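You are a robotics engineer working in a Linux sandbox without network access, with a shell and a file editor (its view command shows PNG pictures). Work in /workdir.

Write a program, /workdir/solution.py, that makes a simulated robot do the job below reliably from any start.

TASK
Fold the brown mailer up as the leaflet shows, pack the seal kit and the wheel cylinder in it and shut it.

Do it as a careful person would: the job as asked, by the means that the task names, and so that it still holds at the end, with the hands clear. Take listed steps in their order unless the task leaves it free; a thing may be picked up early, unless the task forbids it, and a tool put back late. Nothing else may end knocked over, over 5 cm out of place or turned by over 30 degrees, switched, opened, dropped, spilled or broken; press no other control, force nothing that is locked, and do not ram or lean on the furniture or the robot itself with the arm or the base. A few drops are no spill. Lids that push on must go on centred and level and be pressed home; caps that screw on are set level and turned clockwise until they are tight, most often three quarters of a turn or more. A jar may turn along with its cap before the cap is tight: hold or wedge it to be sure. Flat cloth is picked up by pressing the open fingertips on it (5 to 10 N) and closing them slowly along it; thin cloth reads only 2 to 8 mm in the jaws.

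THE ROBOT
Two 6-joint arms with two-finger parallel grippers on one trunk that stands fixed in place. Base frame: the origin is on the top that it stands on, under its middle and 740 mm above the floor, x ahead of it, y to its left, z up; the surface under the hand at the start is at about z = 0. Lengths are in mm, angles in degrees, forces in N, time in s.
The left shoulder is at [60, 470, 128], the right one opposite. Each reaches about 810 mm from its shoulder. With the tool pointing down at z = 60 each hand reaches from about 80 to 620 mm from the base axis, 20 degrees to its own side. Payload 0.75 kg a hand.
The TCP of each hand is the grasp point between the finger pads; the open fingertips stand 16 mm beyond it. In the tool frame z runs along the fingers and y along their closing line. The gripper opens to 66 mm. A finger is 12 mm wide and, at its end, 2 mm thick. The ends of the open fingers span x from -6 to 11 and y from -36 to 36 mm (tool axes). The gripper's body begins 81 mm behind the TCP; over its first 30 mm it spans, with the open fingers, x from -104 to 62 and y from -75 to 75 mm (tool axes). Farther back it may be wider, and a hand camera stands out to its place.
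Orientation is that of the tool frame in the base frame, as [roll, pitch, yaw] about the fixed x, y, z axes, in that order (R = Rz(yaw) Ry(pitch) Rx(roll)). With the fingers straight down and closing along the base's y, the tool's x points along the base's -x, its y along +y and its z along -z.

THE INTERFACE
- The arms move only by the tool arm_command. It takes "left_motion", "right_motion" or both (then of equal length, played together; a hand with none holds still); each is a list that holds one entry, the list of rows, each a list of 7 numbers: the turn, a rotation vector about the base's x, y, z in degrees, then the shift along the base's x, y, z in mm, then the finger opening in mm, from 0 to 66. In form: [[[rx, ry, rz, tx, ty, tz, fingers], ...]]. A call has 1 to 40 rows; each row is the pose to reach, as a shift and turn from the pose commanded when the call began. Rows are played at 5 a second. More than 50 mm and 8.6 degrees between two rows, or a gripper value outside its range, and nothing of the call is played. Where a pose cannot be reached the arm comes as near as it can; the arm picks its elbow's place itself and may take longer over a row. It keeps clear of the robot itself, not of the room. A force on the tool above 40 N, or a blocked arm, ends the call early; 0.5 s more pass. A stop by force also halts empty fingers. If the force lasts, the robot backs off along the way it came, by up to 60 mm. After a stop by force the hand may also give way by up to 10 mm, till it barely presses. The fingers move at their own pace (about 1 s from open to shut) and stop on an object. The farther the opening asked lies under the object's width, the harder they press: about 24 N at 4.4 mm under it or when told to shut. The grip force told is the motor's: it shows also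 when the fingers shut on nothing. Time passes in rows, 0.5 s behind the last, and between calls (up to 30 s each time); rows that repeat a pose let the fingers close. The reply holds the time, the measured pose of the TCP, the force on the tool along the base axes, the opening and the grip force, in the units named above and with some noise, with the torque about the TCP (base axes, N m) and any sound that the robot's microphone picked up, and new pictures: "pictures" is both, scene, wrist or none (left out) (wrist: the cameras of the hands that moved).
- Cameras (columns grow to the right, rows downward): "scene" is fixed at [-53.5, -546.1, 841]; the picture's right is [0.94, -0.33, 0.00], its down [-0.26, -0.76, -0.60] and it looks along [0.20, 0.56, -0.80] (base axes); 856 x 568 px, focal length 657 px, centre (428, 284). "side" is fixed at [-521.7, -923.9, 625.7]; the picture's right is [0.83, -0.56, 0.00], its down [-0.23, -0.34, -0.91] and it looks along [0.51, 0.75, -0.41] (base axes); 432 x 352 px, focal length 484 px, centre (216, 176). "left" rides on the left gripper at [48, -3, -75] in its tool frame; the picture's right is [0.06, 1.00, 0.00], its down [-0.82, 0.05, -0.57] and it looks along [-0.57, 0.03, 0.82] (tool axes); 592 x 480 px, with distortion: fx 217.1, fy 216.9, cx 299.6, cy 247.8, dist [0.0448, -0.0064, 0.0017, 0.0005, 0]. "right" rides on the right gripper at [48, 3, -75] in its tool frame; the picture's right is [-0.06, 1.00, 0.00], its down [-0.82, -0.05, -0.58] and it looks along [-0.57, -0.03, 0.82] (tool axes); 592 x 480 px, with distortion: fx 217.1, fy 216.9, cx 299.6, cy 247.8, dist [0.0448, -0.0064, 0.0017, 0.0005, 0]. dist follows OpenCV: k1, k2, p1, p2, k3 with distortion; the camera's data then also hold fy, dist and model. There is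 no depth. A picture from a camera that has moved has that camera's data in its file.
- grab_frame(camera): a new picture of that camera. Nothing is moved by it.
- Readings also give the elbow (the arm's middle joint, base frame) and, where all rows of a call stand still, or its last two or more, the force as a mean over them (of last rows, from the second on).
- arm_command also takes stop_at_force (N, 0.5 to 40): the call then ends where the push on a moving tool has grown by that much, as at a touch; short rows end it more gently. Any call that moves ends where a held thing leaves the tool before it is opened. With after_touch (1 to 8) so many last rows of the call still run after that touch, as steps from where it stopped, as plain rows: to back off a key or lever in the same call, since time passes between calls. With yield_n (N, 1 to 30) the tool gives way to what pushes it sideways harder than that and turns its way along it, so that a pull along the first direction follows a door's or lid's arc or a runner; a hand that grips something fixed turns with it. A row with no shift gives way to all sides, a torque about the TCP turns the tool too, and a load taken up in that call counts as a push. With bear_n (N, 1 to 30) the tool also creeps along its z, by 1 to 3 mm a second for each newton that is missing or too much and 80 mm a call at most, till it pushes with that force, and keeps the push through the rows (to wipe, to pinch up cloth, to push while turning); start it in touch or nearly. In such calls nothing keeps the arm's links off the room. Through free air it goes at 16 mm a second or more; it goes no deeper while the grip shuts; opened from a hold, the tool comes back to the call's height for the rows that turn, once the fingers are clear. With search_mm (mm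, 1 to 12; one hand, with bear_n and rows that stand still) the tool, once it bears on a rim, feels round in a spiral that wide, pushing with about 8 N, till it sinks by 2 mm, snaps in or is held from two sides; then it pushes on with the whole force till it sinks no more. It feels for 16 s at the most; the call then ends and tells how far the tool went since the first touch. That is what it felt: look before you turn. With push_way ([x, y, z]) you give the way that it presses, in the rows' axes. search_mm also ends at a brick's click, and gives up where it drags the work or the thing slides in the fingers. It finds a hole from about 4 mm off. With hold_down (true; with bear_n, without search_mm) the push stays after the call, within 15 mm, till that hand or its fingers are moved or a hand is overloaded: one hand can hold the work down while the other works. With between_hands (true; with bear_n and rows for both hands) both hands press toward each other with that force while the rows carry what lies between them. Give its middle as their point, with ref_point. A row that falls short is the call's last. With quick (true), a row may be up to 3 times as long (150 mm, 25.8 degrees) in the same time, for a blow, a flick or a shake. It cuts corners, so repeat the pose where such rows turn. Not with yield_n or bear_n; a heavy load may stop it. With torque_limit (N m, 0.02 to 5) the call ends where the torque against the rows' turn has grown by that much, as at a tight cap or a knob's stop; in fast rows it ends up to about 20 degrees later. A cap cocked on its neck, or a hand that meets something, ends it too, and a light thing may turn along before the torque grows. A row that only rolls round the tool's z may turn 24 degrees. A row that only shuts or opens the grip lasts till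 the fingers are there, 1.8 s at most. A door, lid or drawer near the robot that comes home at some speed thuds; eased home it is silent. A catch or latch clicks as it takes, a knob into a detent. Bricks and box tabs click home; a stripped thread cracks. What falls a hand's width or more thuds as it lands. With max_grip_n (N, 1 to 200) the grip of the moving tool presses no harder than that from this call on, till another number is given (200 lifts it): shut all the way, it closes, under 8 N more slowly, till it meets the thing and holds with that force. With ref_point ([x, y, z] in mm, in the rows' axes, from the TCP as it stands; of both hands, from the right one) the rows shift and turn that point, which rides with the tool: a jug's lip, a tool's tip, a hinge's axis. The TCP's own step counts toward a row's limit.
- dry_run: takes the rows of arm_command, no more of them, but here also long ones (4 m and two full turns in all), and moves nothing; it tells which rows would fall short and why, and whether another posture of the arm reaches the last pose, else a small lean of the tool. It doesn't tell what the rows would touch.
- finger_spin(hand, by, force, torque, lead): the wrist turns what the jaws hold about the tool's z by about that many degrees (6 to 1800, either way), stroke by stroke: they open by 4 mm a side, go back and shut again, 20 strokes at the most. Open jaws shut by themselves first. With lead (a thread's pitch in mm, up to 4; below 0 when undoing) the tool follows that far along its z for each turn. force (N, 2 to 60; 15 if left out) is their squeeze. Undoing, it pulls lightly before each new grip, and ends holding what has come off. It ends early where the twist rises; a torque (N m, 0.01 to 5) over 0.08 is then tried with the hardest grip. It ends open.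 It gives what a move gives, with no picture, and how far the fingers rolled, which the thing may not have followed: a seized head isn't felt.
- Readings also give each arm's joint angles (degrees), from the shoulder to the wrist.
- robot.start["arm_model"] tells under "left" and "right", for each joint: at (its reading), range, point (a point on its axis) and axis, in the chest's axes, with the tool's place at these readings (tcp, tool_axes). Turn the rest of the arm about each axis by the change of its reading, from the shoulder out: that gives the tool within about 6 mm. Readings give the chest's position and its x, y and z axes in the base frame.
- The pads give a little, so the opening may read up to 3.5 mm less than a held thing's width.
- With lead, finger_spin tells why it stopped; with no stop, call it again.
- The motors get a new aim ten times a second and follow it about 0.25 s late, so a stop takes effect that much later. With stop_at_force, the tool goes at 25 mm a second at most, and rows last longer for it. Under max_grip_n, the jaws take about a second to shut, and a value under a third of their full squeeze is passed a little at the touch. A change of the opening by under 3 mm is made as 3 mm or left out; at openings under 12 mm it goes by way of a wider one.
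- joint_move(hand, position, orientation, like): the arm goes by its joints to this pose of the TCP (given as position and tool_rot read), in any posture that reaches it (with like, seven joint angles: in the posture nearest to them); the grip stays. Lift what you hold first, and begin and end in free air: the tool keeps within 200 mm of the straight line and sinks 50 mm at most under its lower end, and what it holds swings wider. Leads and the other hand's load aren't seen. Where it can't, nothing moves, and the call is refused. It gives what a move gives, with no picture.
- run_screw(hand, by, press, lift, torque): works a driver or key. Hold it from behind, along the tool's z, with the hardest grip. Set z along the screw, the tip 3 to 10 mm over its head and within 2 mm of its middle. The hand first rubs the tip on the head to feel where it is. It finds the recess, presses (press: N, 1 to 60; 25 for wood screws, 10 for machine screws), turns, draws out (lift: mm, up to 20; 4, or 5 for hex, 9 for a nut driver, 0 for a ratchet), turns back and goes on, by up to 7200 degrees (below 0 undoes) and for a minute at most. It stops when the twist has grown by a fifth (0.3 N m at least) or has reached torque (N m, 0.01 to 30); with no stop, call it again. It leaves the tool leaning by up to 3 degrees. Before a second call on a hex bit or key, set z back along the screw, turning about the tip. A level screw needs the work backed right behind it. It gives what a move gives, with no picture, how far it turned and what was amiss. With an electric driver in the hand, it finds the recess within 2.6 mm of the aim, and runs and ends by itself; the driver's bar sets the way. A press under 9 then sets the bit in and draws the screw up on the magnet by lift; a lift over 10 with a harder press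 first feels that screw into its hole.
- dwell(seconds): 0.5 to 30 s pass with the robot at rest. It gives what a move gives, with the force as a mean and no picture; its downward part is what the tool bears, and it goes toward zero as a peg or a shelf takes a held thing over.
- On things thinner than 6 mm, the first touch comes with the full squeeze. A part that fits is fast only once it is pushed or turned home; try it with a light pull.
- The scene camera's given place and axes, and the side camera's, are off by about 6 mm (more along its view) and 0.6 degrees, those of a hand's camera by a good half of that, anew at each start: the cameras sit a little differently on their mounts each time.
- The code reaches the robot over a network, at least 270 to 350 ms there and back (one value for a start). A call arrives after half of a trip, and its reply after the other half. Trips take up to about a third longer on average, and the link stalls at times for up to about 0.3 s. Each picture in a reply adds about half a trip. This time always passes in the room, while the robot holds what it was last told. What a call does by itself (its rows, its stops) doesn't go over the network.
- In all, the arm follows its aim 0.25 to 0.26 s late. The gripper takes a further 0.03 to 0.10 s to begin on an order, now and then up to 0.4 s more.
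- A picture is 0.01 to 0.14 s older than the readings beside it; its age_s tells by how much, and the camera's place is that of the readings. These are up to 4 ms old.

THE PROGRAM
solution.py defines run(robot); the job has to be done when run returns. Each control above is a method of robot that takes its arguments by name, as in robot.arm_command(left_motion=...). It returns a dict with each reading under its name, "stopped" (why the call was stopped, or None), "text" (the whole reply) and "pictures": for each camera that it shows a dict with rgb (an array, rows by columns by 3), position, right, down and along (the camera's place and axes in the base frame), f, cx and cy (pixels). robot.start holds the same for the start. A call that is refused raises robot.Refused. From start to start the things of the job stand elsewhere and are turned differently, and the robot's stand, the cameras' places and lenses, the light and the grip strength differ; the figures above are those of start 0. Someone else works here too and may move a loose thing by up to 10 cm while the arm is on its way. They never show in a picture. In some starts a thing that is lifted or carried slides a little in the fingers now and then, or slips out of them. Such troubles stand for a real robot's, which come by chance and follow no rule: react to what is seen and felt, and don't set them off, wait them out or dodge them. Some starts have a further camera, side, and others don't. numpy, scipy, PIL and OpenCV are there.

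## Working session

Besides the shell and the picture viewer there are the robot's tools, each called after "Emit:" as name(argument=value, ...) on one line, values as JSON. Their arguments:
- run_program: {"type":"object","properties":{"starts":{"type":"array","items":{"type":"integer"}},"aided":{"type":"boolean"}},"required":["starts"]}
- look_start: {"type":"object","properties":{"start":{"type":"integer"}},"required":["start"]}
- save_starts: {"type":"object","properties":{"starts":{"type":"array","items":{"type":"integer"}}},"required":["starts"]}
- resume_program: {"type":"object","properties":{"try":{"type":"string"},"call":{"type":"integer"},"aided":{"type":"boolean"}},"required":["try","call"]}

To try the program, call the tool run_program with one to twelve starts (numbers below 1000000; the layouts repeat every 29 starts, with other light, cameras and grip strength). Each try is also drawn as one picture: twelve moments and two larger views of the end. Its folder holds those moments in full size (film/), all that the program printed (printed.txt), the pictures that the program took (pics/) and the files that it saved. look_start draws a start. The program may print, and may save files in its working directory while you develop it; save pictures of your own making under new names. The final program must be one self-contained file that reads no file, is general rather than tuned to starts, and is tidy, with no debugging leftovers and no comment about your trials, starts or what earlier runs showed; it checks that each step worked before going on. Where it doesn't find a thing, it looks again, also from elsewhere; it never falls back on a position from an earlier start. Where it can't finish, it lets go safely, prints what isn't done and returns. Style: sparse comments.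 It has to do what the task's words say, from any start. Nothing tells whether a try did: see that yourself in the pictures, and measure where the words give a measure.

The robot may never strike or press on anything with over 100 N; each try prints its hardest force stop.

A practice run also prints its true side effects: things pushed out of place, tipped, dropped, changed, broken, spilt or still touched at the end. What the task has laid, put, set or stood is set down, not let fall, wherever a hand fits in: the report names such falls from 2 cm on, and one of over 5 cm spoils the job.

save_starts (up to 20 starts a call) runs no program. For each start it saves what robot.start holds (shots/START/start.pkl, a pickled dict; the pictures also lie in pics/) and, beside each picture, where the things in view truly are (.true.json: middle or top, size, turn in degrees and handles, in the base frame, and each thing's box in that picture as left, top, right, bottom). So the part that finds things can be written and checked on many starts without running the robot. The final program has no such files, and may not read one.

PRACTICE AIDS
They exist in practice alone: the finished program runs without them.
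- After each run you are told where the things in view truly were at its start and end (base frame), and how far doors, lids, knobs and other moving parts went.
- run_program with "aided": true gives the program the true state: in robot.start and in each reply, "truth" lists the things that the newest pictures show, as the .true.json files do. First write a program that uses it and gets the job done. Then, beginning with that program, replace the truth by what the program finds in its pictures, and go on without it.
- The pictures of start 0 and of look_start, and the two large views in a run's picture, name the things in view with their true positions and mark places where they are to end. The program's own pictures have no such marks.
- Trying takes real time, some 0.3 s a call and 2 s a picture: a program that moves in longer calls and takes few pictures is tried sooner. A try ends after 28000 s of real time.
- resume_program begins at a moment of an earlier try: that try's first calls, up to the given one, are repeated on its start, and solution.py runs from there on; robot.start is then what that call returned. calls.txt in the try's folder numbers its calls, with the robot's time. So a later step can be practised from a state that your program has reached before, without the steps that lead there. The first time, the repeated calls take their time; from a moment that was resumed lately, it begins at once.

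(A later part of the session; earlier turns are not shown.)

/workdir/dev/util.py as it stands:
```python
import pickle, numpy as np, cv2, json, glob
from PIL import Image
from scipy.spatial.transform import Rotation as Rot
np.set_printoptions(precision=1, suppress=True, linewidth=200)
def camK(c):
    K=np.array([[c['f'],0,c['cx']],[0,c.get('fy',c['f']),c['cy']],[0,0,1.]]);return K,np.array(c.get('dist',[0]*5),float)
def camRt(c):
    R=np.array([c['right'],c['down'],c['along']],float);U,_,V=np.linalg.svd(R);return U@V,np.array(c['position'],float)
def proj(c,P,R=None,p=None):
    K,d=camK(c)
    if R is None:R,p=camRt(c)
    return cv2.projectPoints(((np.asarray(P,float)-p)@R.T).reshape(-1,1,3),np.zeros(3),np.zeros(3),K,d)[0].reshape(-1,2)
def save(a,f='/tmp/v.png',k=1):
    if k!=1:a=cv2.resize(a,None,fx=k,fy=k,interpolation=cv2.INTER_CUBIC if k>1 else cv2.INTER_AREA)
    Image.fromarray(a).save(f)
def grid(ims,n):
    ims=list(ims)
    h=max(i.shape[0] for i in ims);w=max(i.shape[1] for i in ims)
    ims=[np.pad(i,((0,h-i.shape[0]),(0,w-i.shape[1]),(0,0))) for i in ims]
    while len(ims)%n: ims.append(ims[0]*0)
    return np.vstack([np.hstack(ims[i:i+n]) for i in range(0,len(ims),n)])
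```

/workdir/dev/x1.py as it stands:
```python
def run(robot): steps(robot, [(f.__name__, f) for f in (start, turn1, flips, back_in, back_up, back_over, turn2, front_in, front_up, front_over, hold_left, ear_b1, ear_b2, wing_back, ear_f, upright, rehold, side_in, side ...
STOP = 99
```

```bash
cd /workdir; cat dev/geo.py; cat dev/chk.py; cat mock.py; cat v.py rs.py a.sh l.sh b.sh; cat dev/plan.py
```

```text
import numpy as np, cv2
from scipy.spatial.transform import Rotation as Rot
from scipy.optimize import least_squares
A = lambda *v: np.array(v, float)
def unit(v):
    v = np.asarray(v, float); return v / np.linalg.norm(v)
def rpy(v): return Rot.from_euler('xyz', v, degrees=True).as_matrix()
def rotv(v): return cv2.Rodrigues(np.radians(np.asarray(v, float)))[0]
def logr(R): return Rot.from_matrix(R).as_rotvec(degrees=True)
def Rz(a): return rotv([0, 0, a])
class Cam:
    def __init__(s, c):
        U, _, V = np.linalg.svd(np.array([c['right'], c['down'], c['along']], float).T)
        s.R, s.p = U @ V, np.array(c['position'], float)
        s.f = A(c['f'], c.get('fy', c['f'])); s.c = A(c['cx'], c['cy']); s.d = np.array(c.get('dist', [0] * 5), float)
        s.rgb = np.asarray(c['rgb']); s.img = s.rgb.astype(np.float32)
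    def pix(s, Q):
        z = np.maximum(Q[..., 2], 1.); x, y = Q[..., 0] / z, Q[..., 1] / z
        r2 = np.minimum(x * x + y * y, 4.); k1, k2, p1, p2, k3 = s.d
        k = 1 + r2 * (k1 + r2 * (k2 + r2 * k3))
        return np.stack([x * k + 2 * p1 * x * y + p2 * (r2 + 2 * x * x), y * k + p1 * (r2 + 2 * y * y) + 2 * p2 * x * y], -1) * s.f + s.c
    def proj(s, P, R=None, p=None):
        return s.pix((P - (s.p if p is None else p)) @ (s.R if R is None else R))
    def sample(s, q, img=None):
        q = q.astype(np.float32)
        return cv2.remap(s.img if img is None else img, q[..., 0], q[..., 1], cv2.INTER_LINEAR, borderValue=0)
HALF = [(-106, 0), (-106.8, 4), (-109, 7.4), (-112.5, 9.7), (-116.6, 10.5), (-116.6, 85), (-114.8, 85), (-113, 106.3), (-98.4, 132.3), (-58, 132.3), None,
        (-52.9, 136), (-52.9, 153.2), (-48.7, 153.2), (-48.7, 160), (-45.7, 223), (-12, 223), None, (12, 223), (45.7, 223), (48.7, 160), (48.7, 153.2), (52.9, 153.2), (52.9, 136), None,
        (58, 132.3), (98.4, 132.3), (113, 106.3), (113.5, 98), None, (124.5, 97.7), (131.8, 108.4), (141, 118), (150.7, 126), (160.3, 132.8), (189.5, 132.9), (209, 77), None,
        (218, 72.6), (255, 72.4), (263, 70), (268.5, 65.6), (272.3, 60), (274.2, 52), (274.2, 0)]
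def outline(half=HALF, step=4.):
    P, N, I = [], [], []
    for i, (a, b) in enumerate(zip(half, half[1:])):
        if a is None or b is None: continue
        a, b = A(*a), A(*b); L = np.linalg.norm(b - a)
        if L < 3.6: continue
        t = (b - a) / L; n = max(1, int((L - 3) / step))
        for k in range(n):
            q = a + t * (L / 2 + (k - (n - 1) / 2) * step)
            for sg in (1, -1):
                P.append((q[0], q[1] * sg, 3)); N.append((-t[1], t[0] * sg, 0)); I.append(i)
    return np.array(P), np.array(N), np.array(I)
OUT_P, OUT_N, OUT_I = outline()
def edge_search(cam, q, n, reach, feat):
    ts = np.arange(-reach - 3, reach + 3.01, .5)
    v = cam.sample(q[:, None] + n[:, None] * ts[None, :, None], feat)
    g = v[:, :-2] - v[:, 2:]
    g = cv2.GaussianBlur(g, (0, 0), 1., sigmaY=.01)
    inner = np.minimum(v[:, 0:-10], v[:, 2:-8]); outer = np.maximum(v[:, 10:], v[:, 8:-2])
    gg = g[:, 4:-4] * (1 - .3 * np.abs(ts[5:-5]) / reach) * (inner > .55) * (outer > .17)
    k = gg.argmax(1); r = np.arange(len(q))
    a, b, c = g[r, k + 3], g[r, k + 4], g[r, k + 5]
    d = ts[k + 5] + .5 * np.clip(.5 * (a - c) / np.minimum(a - 2 * b + c, -1e-6), -1, 1)
    return d, gg[r, k] > .035
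def fit_flat(cam, R, p, reaches=(24, 16, 10, 6, 4, 3)):
    """Camera pose (R, p) in the blank's frame."""
    h, w = cam.img.shape[:2]
    red = cv2.GaussianBlur(cam.img[..., 0] * .7 + cam.img[..., 1] * .3, (0, 0), .6)
    g = np.stack(np.meshgrid(np.arange(-90, 240, 15.), np.arange(-60, 61, 15.), [3.]), -1).reshape(1, -1, 3)
    v = cam.sample(cam.proj(g, R, p), red); feat = red / np.percentile(v[v > 0], 70)
    for reach in reaches:
        q = cam.proj(OUT_P, R, p); T = np.cross(OUT_N, A(0, 0, 1))
        t = cam.proj(OUT_P + T, R, p) - q; n = np.c_[t[:, 1], -t[:, 0]]; n /= np.linalg.norm(n, axis=1)[:, None]
        n *= np.sign(((cam.proj(OUT_P + OUT_N, R, p) - q) * n).sum(1))[:, None]
        d, ok = edge_search(cam, q, n, reach, feat)
        ok &= (q > 6).all(1) & (q < (w - 6, h - 6)).all(1) & (((OUT_P - p) @ R)[:, 2] > 20)
        tgt = ((q * n).sum(1) + d)[ok]; R0, p0 = R, p
        f = lambda x: np.r_[(cam.proj(OUT_P[ok], rotv(x[3:]) @ R0, p0 + x[:3]) * n[ok]).sum(1) - tgt, x[:3] / 30, x[3:] / 8]
        s = least_squares(f, np.zeros(6), loss='cauchy', f_scale=reach / 6, max_nfev=15)
        R, p = rotv(s.x[3:]) @ R0, p0 + s.x[:3]
    res = s.fun[:-6]
    return R, p, dict(ok=ok, res=res, n=n, q=q, d=d, good=int((np.abs(res) < 1).sum()), rms=np.sqrt(np.mean(np.minimum(res ** 2, 1))), H=s.jac.T @ s.jac)
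"""clearance model (dev only)"""
from scipy.spatial import ConvexHull
import itertools
def boxv(x,y,z): return np.array(list(itertools.product(x,y,z)),float)
class Cvx:
    def __init__(s,name,V,step=7):
        s.name,s.V=name,np.array(V,float);H=ConvexHull(s.V);s.tri=H.simplices;s.triN=H.equations[:,:3]
        s.eq=np.unique(H.equations.round(4),axis=0);E={tuple(sorted(e)) for t in H.simplices for e in itertools.combinations(t,2)}
        s.P=np.vstack([np.linspace(s.V[a],s.V[b],2+int(np.linalg.norm(s.V[a]-s.V[b])/step)) for a,b in E]);s.c=s.V.mean(0);s.r=np.linalg.norm(s.V-s.c,axis=1).max()
def dist(a,Ta,b,Tb,far=40):
    R=Tb[0].T@Ta[0];t=Tb[0].T@(Ta[1]-Tb[1])
    if np.linalg.norm(R@a.c+t-b.c)-a.r-b.r>far: return far
    return min(((a.P@R.T+t)@b.eq[:,:3].T+b.eq[:,3]).max(1).min(),(((b.P-t)@R)@a.eq[:,:3].T+a.eq[:,3]).max(1).min(),far)
def fing(sg,lo): 
    L=[((-3,7),(0,2),16),((-9,12),(1.2,9),0)] if lo else [((-9,12),(1.2,9),0),((-22,22),(3.6,27),-36),((-28,28),(5,32),-53),((-28,28),(5,32),-75)]
    return Cvx('tip' if lo else 'finger',np.vstack([boxv(x,[sg*k for k in y],[z]) for x,y,z in L]),4)
FING={(sg,lo):fing(sg,lo) for sg in(1,-1) for lo in(0,1)}
BODY=[Cvx('rail',boxv((-33,25),(-75,75),(-105,-75))),Cvx('cam',boxv((25,62),(-9,9),(-95,-72))),Cvx('block',boxv((-115,-55),(-22,22),(-148,-92))),
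      Cvx('bracket',boxv((-60,-30),(-20,20),(-150,-115))),Cvx('body',boxv((-33,33),(-33,33),(-225,-105)))]
FORE=Cvx('forearm',boxv((-28,28),(-28,28),(0,300)),15)
ring=lambda r,c:[(c[0]+r*np.cos(a),c[1]+r*np.sin(a),c[2]) for a in np.arange(8)*np.pi/4]
FIX=[Cvx('polefoot',ring(50,(0,0,4))+ring(45,(0,0,60))+ring(30,(-5,0,100))),Cvx('pole',ring(22,(-5,0,90))+ring(22,(-100,0,650)),15)]
ARMBASE=[Cvx('armbase',ring(105,(60,y,4))+ring(65,(60,y,90))) for y in(470,-470)]
PAN={k:Cvx(k,[(u,v,z) for u,v in p[3] for z in(0,3)],5) for k,p in PANELS.items()}
I3=(np.eye(3),np.zeros(3))
def hand_parts(kin,q,w):
    p,R,_,pt=kin.fk(q,True)
    out=[(c,(R,p+R[:,1]*k[0]*w/2)) for k,c in FING.items()]+[(c,(R,p)) for c in BODY]
    return out+[(FORE,(frame(pt[2]-pt[4],[0,0,1]),pt[4]))]
def box_parts(m): return [(PAN[k],T) for k,T in m.frames().items()]
def near(X,Y,far=40): return min(((dist(a,Ta,b,Tb,far),a.name,b.name) for a,Ta in X for b,Tb in Y),default=(far,'',''))
def lowest(X): return min(((c.V@T[0].T+T[1])[:,2].min(),c.name,'table') for c,T in X)
def leaflet(t):
    R=Rz(t['yaw']+90);return Cvx('leaflet',[R@A(u,v,z)+A(*t['centre'][:2],0) for v in(-210,210) for u,z in((-96,0),(96,0),(50,265),(60,265))],15)
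def goods(T):
    a,b=A(*T['seal kit']['centre']),A(*T['wheel cylinder']['centre']);d=a-b;R=Rz(np.degrees(np.arctan2(d[1],d[0])));c=A(*(a+b)[:2]/2,0)
    return [Cvx('board',boxv((-95,95),(-80,80),(0,12))@R.T+c,15),Cvx('goods',boxv((-72,72),(-44,44),(12,39))@R.T+c,15)]
def draw(parts,az,el,ctr,size=380,W=380):
    f=Rz(az)@A(np.cos(np.radians(el)),0,-np.sin(np.radians(el)));r=Rz(az)@A(0,-1,0);d=np.cross(f,r)
    im=np.full((W*4//5,W,3),255,np.uint8);zb=np.full(im.shape[:2],1e9,np.float32);Y,X=np.mgrid[:im.shape[0],:W]
    for col,L in parts:
        for c,T in L:
            V=(c.V@T[0].T+T[1]-ctr)@np.c_[r,d,f];V[:,:2]=V[:,:2]*W/size+(W/2,W*.4)
            for t,n in zip(c.tri,c.triN@T[0].T):
                if n@f>-1e-3: continue
                m=np.zeros(im.shape[:2],np.uint8);cv2.fillConvexPoly(m,np.int32(V[t,:2]*8),1,shift=3)
                k=np.linalg.lstsq(np.c_[V[t,:2],np.ones(3)],V[t,2],rcond=None)[0];z=np.clip(k[0]*X+k[1]*Y+k[2],V[t,2].min(),V[t,2].max())
                m=(m>0)&(z<zb);zb[m]=z[m];im[m]=np.array(col)*(.6+.4*abs(n@unit([.35,.55,.75])))
    return im
#!/usr/bin/env python3
"""mock.py START [draw az el tag...]: run solution.py on ideal kinematics; reports reach and clearances per call"""
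import sys,os,pickle,json,glob,numpy as np
sys.path.insert(0,'/workdir/dev');import util
s=int(sys.argv[1]);os.makedirs('/tmp/mock',exist_ok=True);os.chdir('/tmp/mock');ARG=sys.argv[2:]
exec(compile(open('/workdir/solution.py').read(),'solution.py','exec'));exec(open('/workdir/dev/chk.py').read())
st=pickle.load(open(f'/workdir/shots/{s}/start.pkl','rb'))
TT=[{t['name']:t for f in glob.glob(f'/workdir/shots/{k}/pics/*.true.json') for t in json.load(open(f))['things']} for k in range(29)];T=TT[s]
ROOM=[(c,I3) for t in ([T] if os.environ.get('OWN') else TT[:22]+TT[23:]) for c in([leaflet(t['box leaflet'])] if 'box leaflet' in t else [])+goods(t)]
IMS=[]
class M:
    class Refused(Exception):pass
    def __init__(s):
        s.start=dict(st,truth=list(T.values()));s.s={k:v for k,v in s.start.items() if k not in('pictures','text')};s.worst={};s.first=True
        s.k={h:Kin(st['arm_model'][h],A(0,0,128)) for h in('left','right')};s.q={h:s.k[h].q0 for h in s.k};s.hist={h:[] for h in s.k};s.w={h:66 for h in s.k}
    def place(s,old):
        s.first=False
        for h in s.k: s.k[h]=Kin(old['arm_model'][h],A(0,0,128));s.q[h]=s.k[h].ik(*old[h]['cmd'],old[h]['aim'])[0];s.w[h]=old[h]['grip'];s.qa=None
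        s.s=s.bot.last=old['last']
    def parts(s):
        return {h:hand_parts(s.k[h],s.q[h]-H.lead(s.q[h])+H.dq,s.w[h]) for h,H in(('left',s.bot.L),('right',s.bot.R))}
    def note(s,k,d):
        if d[0]<s.worst.get(k,(99,))[0]: s.worst[k]=d
    def check(s,moved):
        P=s.parts();s.note('hh',near(P['left'],P['right']))
        import inspect
        if any(f.function=='travel' for f in inspect.stack(0)):
            for h in moved: s.note(h[0]+'way',near(P[h],box_parts(s.bot.box)))
        for h in moved:
            X=[x for x in P[h] if x[0].name!='tip'];s.note(h[0]+'wp',(abs(s.q[h][4])-10,'',''));s.note(h[0]+'fix',near(P[h],[(c,I3) for c in FIX+ARMBASE]));s.note(h[0]+'low',lowest([x for x in X if x[0].name!='finger']));s.note(h[0]+'room',near(X[2:],ROOM,25))
    def expect(s,b,tag,e):
        m=b.box
        if s.first: t=T['brown mailer'];m.p,m.yaw=A(*t['centre'][:2],0),t['yaw']+90;s.first=False
        if 'pose' in e: x,y,m.yaw=e.pop('pose');m.p=A(x,y,0)
        m.angle.update(e);P=s.parts();B=box_parts(m)
        for h in P: s.note(h[0]+'box',near([x for x in P[h] if x[0].name!='tip'],[x for x in B if x[0].name!='base']))
        print(tag,*([s.q[h][3:].round() for h in s.q] if os.environ.get('Q') else []),' '.join('%s:%.0f(%s/%s)'%(k,*d) for k,d in s.worst.items() if d[0]<(25 if k=='hh' or 'fix' in k else 1 if d[1]=='finger' else 12)));s.worst={}
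        if ARG and any(a in tag for a in ARG[3:]):
            for az in ARG[1].split(','):
                im=draw([((235,190,130),B),((120,150,255),P['left']),((120,230,140),P['right']),((200,200,200),[(c,I3) for c in FIX])],m.yaw+float(az),float(ARG[2]),m.at(20,0,80),520);cv2.putText(im,tag,(3,14),0,.5,(255,0,0));IMS.append(im)
    def arm_command(s,**a):
        hs=[h for h in s.k if h+'_motion' in a];P0={h:s.k[h].fk(s.q[h]) for h in hs};PP=dict(P0)
        for i in range(len(a[hs[0]+'_motion'][0])):
            big=0
            for h in hs:
                r=a[h+'_motion'][0][i];p,R=P0[h][0]+r[3:6],rotv(r[:3])@P0[h][1];pp,RR=PP[h];PP[h]=p,R;big+=np.linalg.norm(p-pp)+np.linalg.norm(logr(R@RR.T))
                assert np.linalg.norm(p-pp)<50 and np.linalg.norm(logr(R@RR.T))<8.6,('row too long',h,p-pp,logr(R@RR.T))
                s.q[h],e=s.k[h].ik(p,R,s.q[h]);s.hist[h].append(s.q[h]);s.w[h]=59 if r[6]==45 else r[6]
            if big>3: s.check(hs)
        s.s=dict(s.s,stopped=None)
        for h in hs:
            q=np.zeros(7);q[JOINTS]=qa=s.q[h]-getattr(s.bot,h[0].upper()).lead(s.q[h]);p,R=s.k[h].fk(qa)
            s.s.update({h+'_position':p,h+'_tool_rot':Rot.from_matrix(R).as_euler('xyz',degrees=True),h+'_joint angles':q,h+'_gripper_width':s.w[h]})
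        return s.s
    def dwell(s,**a): return s.s
    def joint_move(s,hand,position,orientation):
        s.q[hand]=s.k[hand].ik(A(*position),rpy(orientation),s.q[hand])[0];return s.arm_command(**{hand+"_motion":[[[0,0,0,0,0,0,s.w[hand]]]]})
    def grab_frame(s,camera): return dict(truth=s.start['truth'],pictures={})
m=M()
try: run(m);print('mock ok')
except Exception as e:
    import traceback;tb=traceback.extract_tb(e.__traceback__);L=open('/workdir/solution.py').read().split('\n');print('FAIL',repr(e),[(t.name,t.lineno,L[t.lineno-1].strip()[:90] if 'solution' in t.filename else '') for t in tb[3:6]])
for h,v in m.hist.items():
    if len(v)>1:print(h,np.min(v,0).round(),np.max(v,0).round(),'maxstep',np.abs(np.diff(v,axis=0)).max(0).round())
if IMS: util.save(util.grid(IMS,min(4,len(IMS))))
#!/usr/bin/env python3
"""v.py [run] pattern... : montage of saved pkl pictures of a run (default newest)"""
import sys,os; sys.path.insert(0,'/workdir/dev')
from util import *
a=sys.argv[1:]
runs=sorted(glob.glob('/workdir/runs/*'),key=os.path.getmtime)
run=runs[-1]
if a and a[0].startswith('@'): run=sorted(glob.glob('/workdir/runs/'+a.pop(0)[1:]+'*'))[0]
W=420;n=3
while a and a[0][:2] in('w=','n='):
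    k=a.pop(0)
    if k[0]=='w':W=int(k[2:])
    else:n=int(k[2:])
fs=[f for p in a for f in sorted(glob.glob(f'{run}/[0-9]*{p}*.pkl'))]
ims=[]
for f in fs:
    r,last=pickle.load(open(f,'rb'))
    for k,c in r['pictures'].items():
        im=c['rgb']
        if k in('scene','side'):
            m=[t for t in r.get('truth') or [] if t['name']=='brown mailer']
            ctr=np.array(m[0]['centre'] if m else [200,100,0.])+[20,0,50]
            q=proj(c,[ctr])[0];s=230*c['f']/np.linalg.norm(ctr-c['position'])
            M=np.array([[W/2/s,0,W/2-q[0]*W/2/s],[0,W/2/s,W*.405-q[1]*W/2/s]])
            im=cv2.warpAffine(im,M,(W,int(W*.81)),flags=cv2.INTER_CUBIC)
        else: im=cv2.resize(im[::-1,::-1],(W,int(W*.81)),interpolation=cv2.INTER_AREA)
        im=np.ascontiguousarray(im);cv2.putText(im,os.path.basename(f)[:-4],(3,14),0,.5,(255,0,0),1);ims.append(im)
save(grid(ims,min(n,len(ims))))
#!/usr/bin/env python3
"""rs.py RUNNO STEP: arm a resume from the state saved after STEP (no args: disarm)"""
import sys,os,glob,pickle,shutil
if len(sys.argv)<2:
    if os.path.exists('/workdir/resume.pkl'): os.remove('/workdir/resume.pkl')
else:
    d=glob.glob('/workdir/runs/%03d*'%int(sys.argv[1]))[0];shutil.copy(f'{d}/state_{sys.argv[2]}.pkl','/workdir/resume.pkl')
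    print('try',os.path.basename(d),'call',pickle.load(open('/workdir/resume.pkl','rb'))['n'])
#!/bin/bash
# short form of the newest log: angles and events only
./l.sh | grep -E " t [0-9]|==|>>|FAIL|${1:-zzzz}" | sed -E 's/ t [0-9.]+ \(\[(-?[0-9]+)\.0, (-?[0-9]+)\.0, [0-9.]+\], (-?[0-9]+)\.0, ([0-9]+)\)/ (\1,\2,\3,\4)/; s/ (fear|bear)L=-[0-9]+//g' | cut -c1-170
#!/bin/bash
cat $(ls -td /workdir/runs/*/ | head -1)log.txt
#!/bin/bash
cd /workdir; cat dev/geo.py dev/box.py dev/arm.py dev/dbg.py "$@" > solution.py; python3 -m py_compile solution.py
"""stance optimiser (dev only): opt(frames(params)->list of (angles, {hand:(p,R,w,off)}), bounds)"""
import sys,pickle,json,glob,time
sys.path.insert(0,'/workdir/dev')
from util import *
for f in('geo','box','arm','chk'): exec(open(f'/workdir/dev/{f}.py').read())
exec(open('/workdir/dev/job.py').read())
ST=pickle.load(open('/workdir/shots/0/start.pkl','rb'))
KIN={h[0].upper():Kin(ST['arm_model'][h],A(0,0,128)) for h in('left','right')}
TT=[{t['name']:t for f in glob.glob(f'/workdir/shots/{k}/pics/*.true.json') for t in json.load(open(f))['things']} for k in range(29)]
class Set:
    def __init__(s,parts):
        s.P=np.vstack([c.P@T[0].T+T[1] for c,T in parts]).astype(np.float32);s.pn=np.concatenate([[c.name]*len(c.P) for c,T in parts])
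        N=[c.eq[:,:3]@T[0].T for c,T in parts];s.N=np.vstack(N).astype(np.float32);s.d=np.concatenate([c.eq[:,3]-n@T[1] for n,(c,T) in zip(N,parts)]).astype(np.float32)
        s.i=np.cumsum([0]+[len(n) for n in N[:-1]]);s.names=[c.name for c,T in parts];s.lo,s.hi=s.P.min(0)-40,s.P.max(0)+40
def half(a,b):
    k=((a.P>b.lo)&(a.P<b.hi)).all(1)
    if not k.any(): return 40,'',''
    D=np.maximum.reduceat(b.N@a.P[k].T+b.d[:,None],b.i,0);j,i=np.unravel_index(D.argmin(),D.shape)
    return float(D[j,i]),a.pn[k][i],b.names[j]
def gap(a,b):
    y=half(b,a);return min(half(a,b),(y[0],y[2],y[1]))
FIXS=Set([(c,I3) for c in FIX+ARMBASE])
def room(skip=(22,),only=None):
    L=[t for k,t in enumerate(TT) if k not in skip and(only is None or k in only)]
    return Set([(leaflet(t['box leaflet']),I3) for t in L if 'box leaflet' in t]),Set([(c,I3) for t in L for c in goods(t)])
LEAF,GOODS=room()
m=Mailer();m.p,m.yaw=A(140,138,0),40.
WARM={}
def score(k,angles,poses,skip=('base',),goods=True):
    m.angle.update(dict.fromkeys(PANELS,0.));m.angle.update(angles);out={};H={}
    B=Set([x for x in box_parts(m) if x[0].name not in skip])
    for h,(p,R,w,off) in poses.items():
        kin=KIN[h];p=p-R@off;q,e=kin.ik(p,R,WARM[k,h]) if (k,h) in WARM else (None,9)
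        if e>1 or q[4]<0: q=kin.solve(p,R)
        if q is None: return {h+'reach':(-60-np.linalg.norm(p-R[:,2]*200-kin.point[1])/20,'','')}
        WARM[k,h]=q;X=hand_parts(kin,q,w);H[h]=Set(X);Y=Set([x for x in X if x[0].name not in('tip','finger')]);Fi=Set([x for x in X if x[0].name=='finger'])
        pt=kin.fk(q,True)[3]
        out[h+'wp']=(min(q[4]-8,124-q[4]+12),'','');out[h+'roll']=(175-max(abs(q[5]),abs(q[3]))+5,'','');out[h+'elbow']=(min(q[2]-15,172-q[2]+10),'','')
        out[h+'fix']=(lambda g:(g[0]-8,*g[1:]))(gap(H[h],FIXS));out[h+'box']=gap(Y,B);g=gap(Fi,B);out[h+'fbox']=(g[0]+14,*g[1:]);out[h+'low']=(Y.P[:,2].min(),'','')
        out[h+'leaf']=half(Y,LEAF)
        if goods: out[h+'goods']=half(Y,GOODS)
    if len(H)>1: out['hh']=(lambda g:(g[0]-6,*g[1:]))(gap(H['L'],H['R']))
    return out
def opt(frames,bounds,secs=40,x0=None,seed=0,cap=25,**kw):
    names=list(bounds);lo,hi=np.array([bounds[n] for n in names],float).T;rng=np.random.default_rng(seed)
    def ev(x):
        return {(k,n):v for k,f in enumerate(frames(**dict(zip(names,x)))) for n,v in score(k,*f,**kw).items()}
    def cost(x): return np.log(np.exp(-np.minimum([v[0] for v in ev(x).values()],cap)/3).sum())*3
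    t=time.time();P=[]
    if x0: P.append((cost(x:=np.array(x0,float)),x))
    while time.time()-t<secs*.3: x=rng.uniform(lo,hi);P.append((cost(x),x))
    P=sorted(P,key=lambda a:a[0])[:4];n=0
    while time.time()-t<secs:
        f=(time.time()-t)/secs;i=n%(len(P) if f<.7 else 1);n+=1
        x=np.clip(P[i][1]+rng.normal(size=len(lo))*(hi-lo)*.2*(1.1-f)*(rng.random(len(lo))<.5),lo,hi);c=cost(x)
        if c<P[i][0]: P[i]=c,x
        if f>.65: P.sort(key=lambda a:a[0])
    for c,x in P[:2 if secs else 1]:
        print('%.0f'%-c,' '.join('%s=%.0f'%a for a in zip(names,x)),'|',' '.join('%d%s:%.0f(%s/%s)'%(*k,*v) for k,v in sorted(ev(x).items(),key=lambda a:a[1][0])[:6]))
    return dict(zip(names,P[0][1]))
def view(frames,x,az=(0,70),el=35,ks=None):
    ims=[]
    for k,(angles,poses) in enumerate(frames(**x)):
        if ks and k not in ks: continue
        score(k,angles,poses);P=[(col,hand_parts(KIN[h],WARM[k,h],poses[h][2])) for h,col in(('L',(120,150,255)),('R',(120,230,140))) if h in poses]
        ims+=[draw([((235,190,130),box_parts(m)),*P,((200,200,200),[(c,I3) for c in FIX])],m.yaw+a,el,m.at(20,0,80),520) for a in az]
    save(grid(ims,min(4,len(ims))))
def holder(u,v,hd,tilt,roll,w=0,z=3):
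    R=m.aim(hd,tilt,roll);return m.at(u,v,z)-sole(R,w),R,w,TIP
def pusher(name,spot,angles,R,w=0):
    n=m.frames(**angles)[name][0][:,2];off=pad(R,w) if w else TIP
    return m.on(name,*spot,0,**angles)-n*nose(R,n),R,w,off
```

View /workdir/start0/pics/000_scene.png

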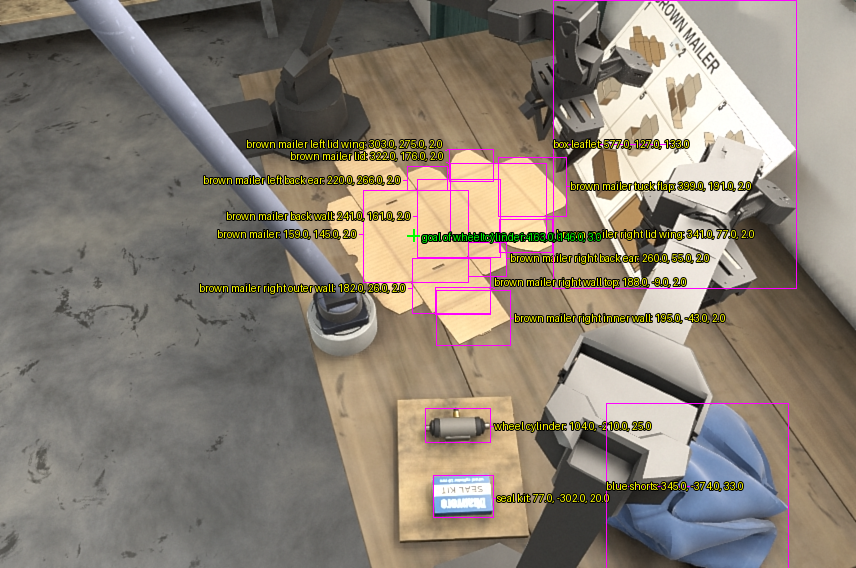

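```bash
cd /workdir; sed -i 's/ear_b2, wing_back, ear_f, upright/ear_b2, ear_f, wing_back, upright/' dev/x1.py; ./b.sh dev/job.py dev/x1.py; ./rs.py 61 ear_f; grep -E " t [0-9]|==" runs/061_start0/log.txt | tail -32 | cut -c1-230; OWN=1 ./mock.py 0
```

```text
try 061_start0 call 235
== ear_b2
202 ready t 338.3 ([297.0, 153.0, 2.0], -3.0, 0) front=90 back=93 lid=4 fearL=-32 bearL=-37 fearR=-32 bearR=50 innerR=12
212 over t 349.4 ([298.0, 153.0, 2.0], -3.0, 0) front=90 back=80 lid=4 fearL=-32 bearL=-37 fearR=-32 bearR=164 innerR=12
214 free t 352.9 ([298.0, 153.0, 2.0], -3.0, 0) front=90 back=80 lid=4 fearL=-32 bearL=-37 fearR=-32 bearR=87 innerR=12
== ear_f
218 ready t 362.2 ([298.0, 153.0, 2.0], -3.0, 0) front=90 back=80 lid=4 fearL=-32 bearL=-37 fearR=-32 bearR=87 innerR=12
233 ear t 379.6 ([300.0, 154.0, 2.0], -1.0, 0) front=78 back=80 fearL=-32 bearL=-38 fearR=164 bearR=87 wingR=15 innerR=12
235 free t 383.7 ([300.0, 153.0, 2.0], -1.0, 0) front=78 back=80 fearL=-32 bearL=-38 fearR=88 bearR=87 wingR=15 innerR=12
== upright
241 nudge t 395.4 ([300.0, 153.0, 2.0], -1.0, 0) front=92 back=80 fearL=-32 bearL=-38 fearR=88 bearR=87 wingR=15 innerR=12
243 free t 400.1 ([300.0, 153.0, 2.0], -1.0, 0) front=91 back=80 fearL=-32 bearL=-38 fearR=88 bearR=87 wingR=15 innerR=12
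247 nudge t 411.2 ([300.0, 153.0, 2.0], -1.0, 0) front=91 back=93 lid=13 tuck=15 fearL=-32 bearL=-38 fearR=88 bearR=87 wingR=15
249 free t 415.4 ([300.0, 153.0, 2.0], -1.0, 0) front=91 back=93 lid=5 tuck=15 fearL=-32 bearL=-38 fearR=88 bearR=87 wingR=15
== rehold
256 held t 425.5 ([302.0, 149.0, 2.0], -1.0, 0) front=91 back=92 lid=4 tuck=15 fearL=-32 bearL=-38 fearR=88 bearR=87 wingR=15
== side_in
== side_up
264 up t 442.7 ([303.0, 149.0, 2.0], -1.0, 0) front=91 back=80 lid=-6 fearL=-32 fearR=89 bearR=87 wingR=76 outerR=81 innerR=13
266 free t 446.3 ([303.0, 149.0, 2.0], -1.0, 0) front=91 back=80 fearL=-32 bearL=-37 fearR=88 bearR=87 wingR=38 outerR=38 innerR=14
== side_over
270 ready t 455.8 ([303.0, 149.0, 2.0], -1.0, 0) front=91 back=80 fearL=-32 bearL=-37 fearR=88 bearR=87 outerR=38 innerR=14
272 push t 459.5 ([303.0, 149.0, 2.0], -1.0, 0) front=91 back=79 fearL=-32 bearL=-37 fearR=88 bearR=87 wingR=75 outerR=70 topR=9 innerR=28
274 roll50 t 461.9 ([303.0, 149.0, 2.0], -1.0, 0) front=91 back=80 fearL=-32 fearR=90 bearR=90 wingR=140 outerR=90 topR=11 innerR=28
276 roll90 t 464.2 ([303.0, 149.0, 2.0], -1.0, 0) front=91 back=80 lid=-2 fearL=-32 fearR=90 bearR=90 wingR=76 outerR=90 topR=40 innerR=48
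278 roll120 t 466.4 ([303.0, 149.0, 2.0], -1.0, 0) front=91 back=80 lid=-2 fearL=-32 fearR=90 bearR=90 wingR=76 outerR=90 topR=63 innerR=56
280 roll150 t 468.9 ([303.0, 149.0, 2.0], -1.0, 0) front=90 back=80 lid=-3 fearL=-32 fearR=90 bearR=93 wingR=74 outerR=90 topR=70 innerR=81
282 roll165 t 471.1 ([304.0, 150.0, 2.0], -1.0, 0) front=90 back=80 lid=-2 fearL=-32 fearR=90 bearR=93 wingR=71 outerR=90 topR=70 innerR=96
284 roll172 t 473.3 ([303.0, 151.0, 2.0], -1.0, 0) front=90 back=80 fearL=-32 bearL=-37 fearR=90 bearR=92 wingR=70 outerR=90 topR=70 innerR=102
287 pinch t 476.4 ([302.0, 151.0, 2.0], -2.0, 0) front=90 back=80 fearL=-32 bearL=-37 fearR=90 bearR=90 wingR=70 outerR=90 topR=69 innerR=111
290 open t 479.4 ([300.0, 147.0, 2.0], -2.0, 0) front=90 back=80 fearL=-32 bearL=-37 fearR=89 bearR=89 wingR=69 outerR=89 topR=60 innerR=96
bent rway:9(tip/wingR) lbox:9(rail/fearL)
free lbox:9(rail/fearL)
nudge lbox:6(rail/front) rbox:-1(finger/front)
free lbox:7(rail/front)
nudge lbox:7(rail/front) rbox:-5(finger/tuck)
free lbox:7(rail/front)
held 
up 
free 
ready rway:6(tip/innerR)
push rbox:-0(finger/innerR)
roll50 
roll90 
roll120 
roll150 
roll165 
roll172 
pinch rbox:-6(finger/innerR)
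open 
mock ok
left [ 37.  -1. 127.  45.  42.  91.] [ 42.   5. 134.  49.  46. 100.] maxstep [2. 3. 2. 2. 2. 3.]
right [  49.   -0.   47.  -41.   25. -107.] [ 75.  50. 117.  67.  77.  51.] maxstep [3. 5. 8. 5. 6. 5.]
```

Emit:
resume_program(try="061_start0", call=235, aided=true)

```text
start 0: the program ran to its end; ended at 490 s after 62 calls; force stops 0; side effects: parcel right side is still touched; parcel right inner is still touched; picture: runs/063_start0/film.png
truly, at the start (base frame, mm): brown mailer middle [159.0, 145.0, 2.0], turned -79.0 degrees; seal kit middle [77.0, -302.0, 20.0], turned 164.0 degrees; brown mailer inside top [163.0, 146.0, 3.0], turned -79.0 degrees; wheel cylinder middle [104.0, -210.0, 25.0], turned 164.0 degrees; brown mailer right lid wing middle [341.0, 77.0, 2.0], turned to 0.0 degrees (shut 90.0, open 0.0); brown mailer right back ear middle [260.0, 55.0, 2.0], turned to 0.0 degrees (shut 90.0, open 0.0); brown mailer lid middle [322.0, 176.0, 2.0], turned to -0.0 degrees (shut 90.0, open 0.0); brown mailer tuck flap middle [399.0, 191.0, 2.0], turned to -0.0 degrees (shut 90.0, open 0.0); brown mailer back wall middle [241.0, 161.0, 2.0], turned to -0.0 degrees (shut 90.0, open 0.0); blue shorts middle [345.0, -374.0, 33.0], its own corners (two of the hem, then the upper outer ends) [[337.0, -426.0, 1.0], [454.0, -421.0, 1.0], [468.0, -313.0, 3.0], [319.0, -286.0, 3.0]], the middle of its top edge [424.0, -358.0, 1.0], 18% lying open; box leaflet middle [577.0, 127.0, 133.0], turned -96.0 degrees; brown mailer right outer wall middle [182.0, 26.0, 2.0], turned to -0.0 degrees (shut 90.0, open 0.0); brown mailer right wall top middle [188.0, -9.0, 2.0], turned to -0.0 degrees (shut 90.0, open 0.0); brown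 mailer right inner wall middle [195.0, -43.0, 2.0], turned to -0.0 degrees (shut 90.0, open 0.0); brown mailer left lid wing middle [303.0, 275.0, 2.0], turned to 0.0 degrees (shut 90.0, open 0.0); brown mailer left back ear middle [220.0, 266.0, 2.0], turned to 0.0 degrees (shut 90.0, open 0.0)
truly, at the end (base frame, mm): brown mailer middle [304.0, 143.0, 2.0], turned -91.0 degrees; seal kit middle [77.0, -302.0, 20.0], turned 164.0 degrees; brown mailer inside top [308.0, 143.0, 3.0], turned -91.0 degrees; wheel cylinder middle [104.0, -210.0, 25.0], turned 164.0 degrees; brown mailer right inner wall middle [303.0, 75.0, 39.0], turned to 60.9 degrees (shut 90.0, open 0.0); brown mailer right front ear middle [274.0, 58.0, 32.0], turned to 89.4 degrees (shut 90.0, open 0.0); brown mailer right outer wall middle [303.0, 54.0, 34.0], turned to 88.7 degrees (shut 90.0, open 0.0); brown mailer right wall top middle [303.0, 57.0, 67.0], turned to 91.2 degrees (shut 90.0, open 0.0); brown mailer front wall middle [253.0, 144.0, 34.0], turned to 90.6 degrees (shut 90.0, open 0.0); brown mailer left front ear middle [243.0, 248.0, 33.0], turned to -31.6 degrees (shut 90.0, open 0.0); brown mailer left outer wall middle [306.0, 264.0, 2.0], turned to 0.3 degrees (shut 90.0, open 0.0); brown mailer back wall middle [355.0, 142.0, 34.0], turned to 90.5 degrees (shut 90.0, open 0.0); brown mailer right lid wing middle [361.0, 43.0, 117.0], turned to -25.6 degrees (shut 90.0, open 0.0); brown mailer left wall top middle [307.0, 300.0, 2.0], turned to 0.1 degrees (shut 90.0, open 0.0); brown mailer lid middle [353.0, 142.0, 116.0], turned to 2.4 degrees (shut 90.0, open 0.0); brown mailer left lid wing middle [354.0, 243.0, 116.0], turned to 0.1 degrees (shut 90.0, open 0.0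)
truly, parts that move: brown mailer right lid wing turns from 90 (shut) to 0 (open) degrees: 0 at the start, -52.8 to 28.3 on the way, -25.6 at the end; brown mailer right back ear turns from 90 (shut) to 0 (open) degrees: 0 at the start, 0 to 163.6 on the way, 90.5 at the end; brown mailer lid turns from 90 (shut) to 0 (open) degrees: -0 at the start, -13.5 to 9.8 on the way, 2.4 at the end; brown mailer tuck flap turns from 90 (shut) to 0 (open) degrees: -0 at the start, -0 to 15.1 on the way, 15.1 at the end; brown mailer back wall turns from 90 (shut) to 0 (open) degrees: -0 at the start, -0 to 92.8 on the way, 90.5 at the end; brown mailer right outer wall turns from 90 (shut) to 0 (open) degrees: -0 at the start, -0 to 90.4 on the way, 88.7 at the end; brown mailer right wall top turns from 90 (shut) to 0 (open) degrees: -0 at the start, -0 to 98.6 on the way, 91.2 at the end; brown mailer right inner wall turns from 90 (shut) to 0 (open) degrees: -0 at the start, -0 to 69.2 on the way, 60.9 at the end
```

```bash
cd /workdir; ./a.sh "pinch" | sed -E 's/ (fear|bear)L=-[0-9]+//g'; ./v.py w=400 n=4 roll120 roll165 pinch open
```

```text
== wing_back
238 bent (300,153,-1,0) front=78 back=79 lid=-14 tuck=15 fearR=88 bearR=87 wingR=-53
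240 free (300,153,-1,0) front=78 back=92 lid=3 fearR=88 bearR=87 wingR=-26 innerR=12
== upright
246 nudge (300,153,-1,0) front=93 back=92 lid=3 fearR=88 bearR=87 wingR=-26 innerR=12
248 free (300,153,-1,0) front=91 back=92 lid=3 fearR=88 bearR=87 innerR=12
252 nudge (300,153,-1,0) front=91 back=93 lid=10 tuck=15 fearR=88 bearR=87 wingR=-26
254 free (300,153,-1,0) front=91 back=93 lid=4 tuck=15 fearR=88 bearR=87 wingR=-26
== rehold
261 held (303,149,-1,0) front=91 back=92 lid=3 tuck=15 fearR=88 bearR=87 wingR=-26
== side_in
== side_up
270 up (304,148,-1,0) front=91 back=92 lid=3 tuck=15 fearR=88 bearR=89 wingR=-26 outerR=76 topR=8 innerR=26
272 free (304,148,-1,0) front=91 back=92 lid=3 fearR=88 bearR=87 wingR=-26 outerR=36 innerR=16
== side_over
276 ready (304,148,-1,0) front=91 back=92 lid=3 fearR=88 bearR=87 outerR=36 innerR=16
278 push (304,148,-1,0) front=91 back=92 lid=3 fearR=88 bearR=89 wingR=-26 outerR=72 topR=8 innerR=26
280 roll50 (304,148,-1,0) front=91 back=91 lid=3 tuck=15 fearR=90 wingR=-26 outerR=90 topR=12 innerR=31
282 roll90 (304,148,-1,0) front=91 back=91 lid=3 tuck=15 fearR=90 wingR=-26 outerR=90 topR=50 innerR=37
284 roll120 (304,148,-1,0) front=91 back=90 lid=3 fearR=90 bearR=90 wingR=-26 outerR=90 topR=84 innerR=36
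285 >> stopped in row 3 (right hand): the held thing left the tool; the commanded pose is now the measured one
286 roll150 (304,148,-1,0) front=91 back=90 lid=3 fearR=90 wingR=-26 outerR=90 topR=99 innerR=54
288 roll165 (305,148,-1,0) front=91 back=90 lid=2 fearR=89 wingR=-26 outerR=89 topR=98 innerR=63
290 roll172 (305,148,-1,1) front=91 back=90 lid=2 fearR=89 wingR=-26 outerR=89 topR=96 innerR=65
291 pinch r tip [ -9.  -79.9  31.7] err [1.  5.1 9.7] F [ 1. -4.  2.] w 20.5
294 pinch (305,147,-1,1) front=91 back=90 lid=2 fearR=89 wingR=-26 outerR=89 topR=94 innerR=69
297 open (304,143,-1,0) front=91 back=90 lid=2 fearR=89 wingR=-26 outerR=89 topR=91 innerR=61
```

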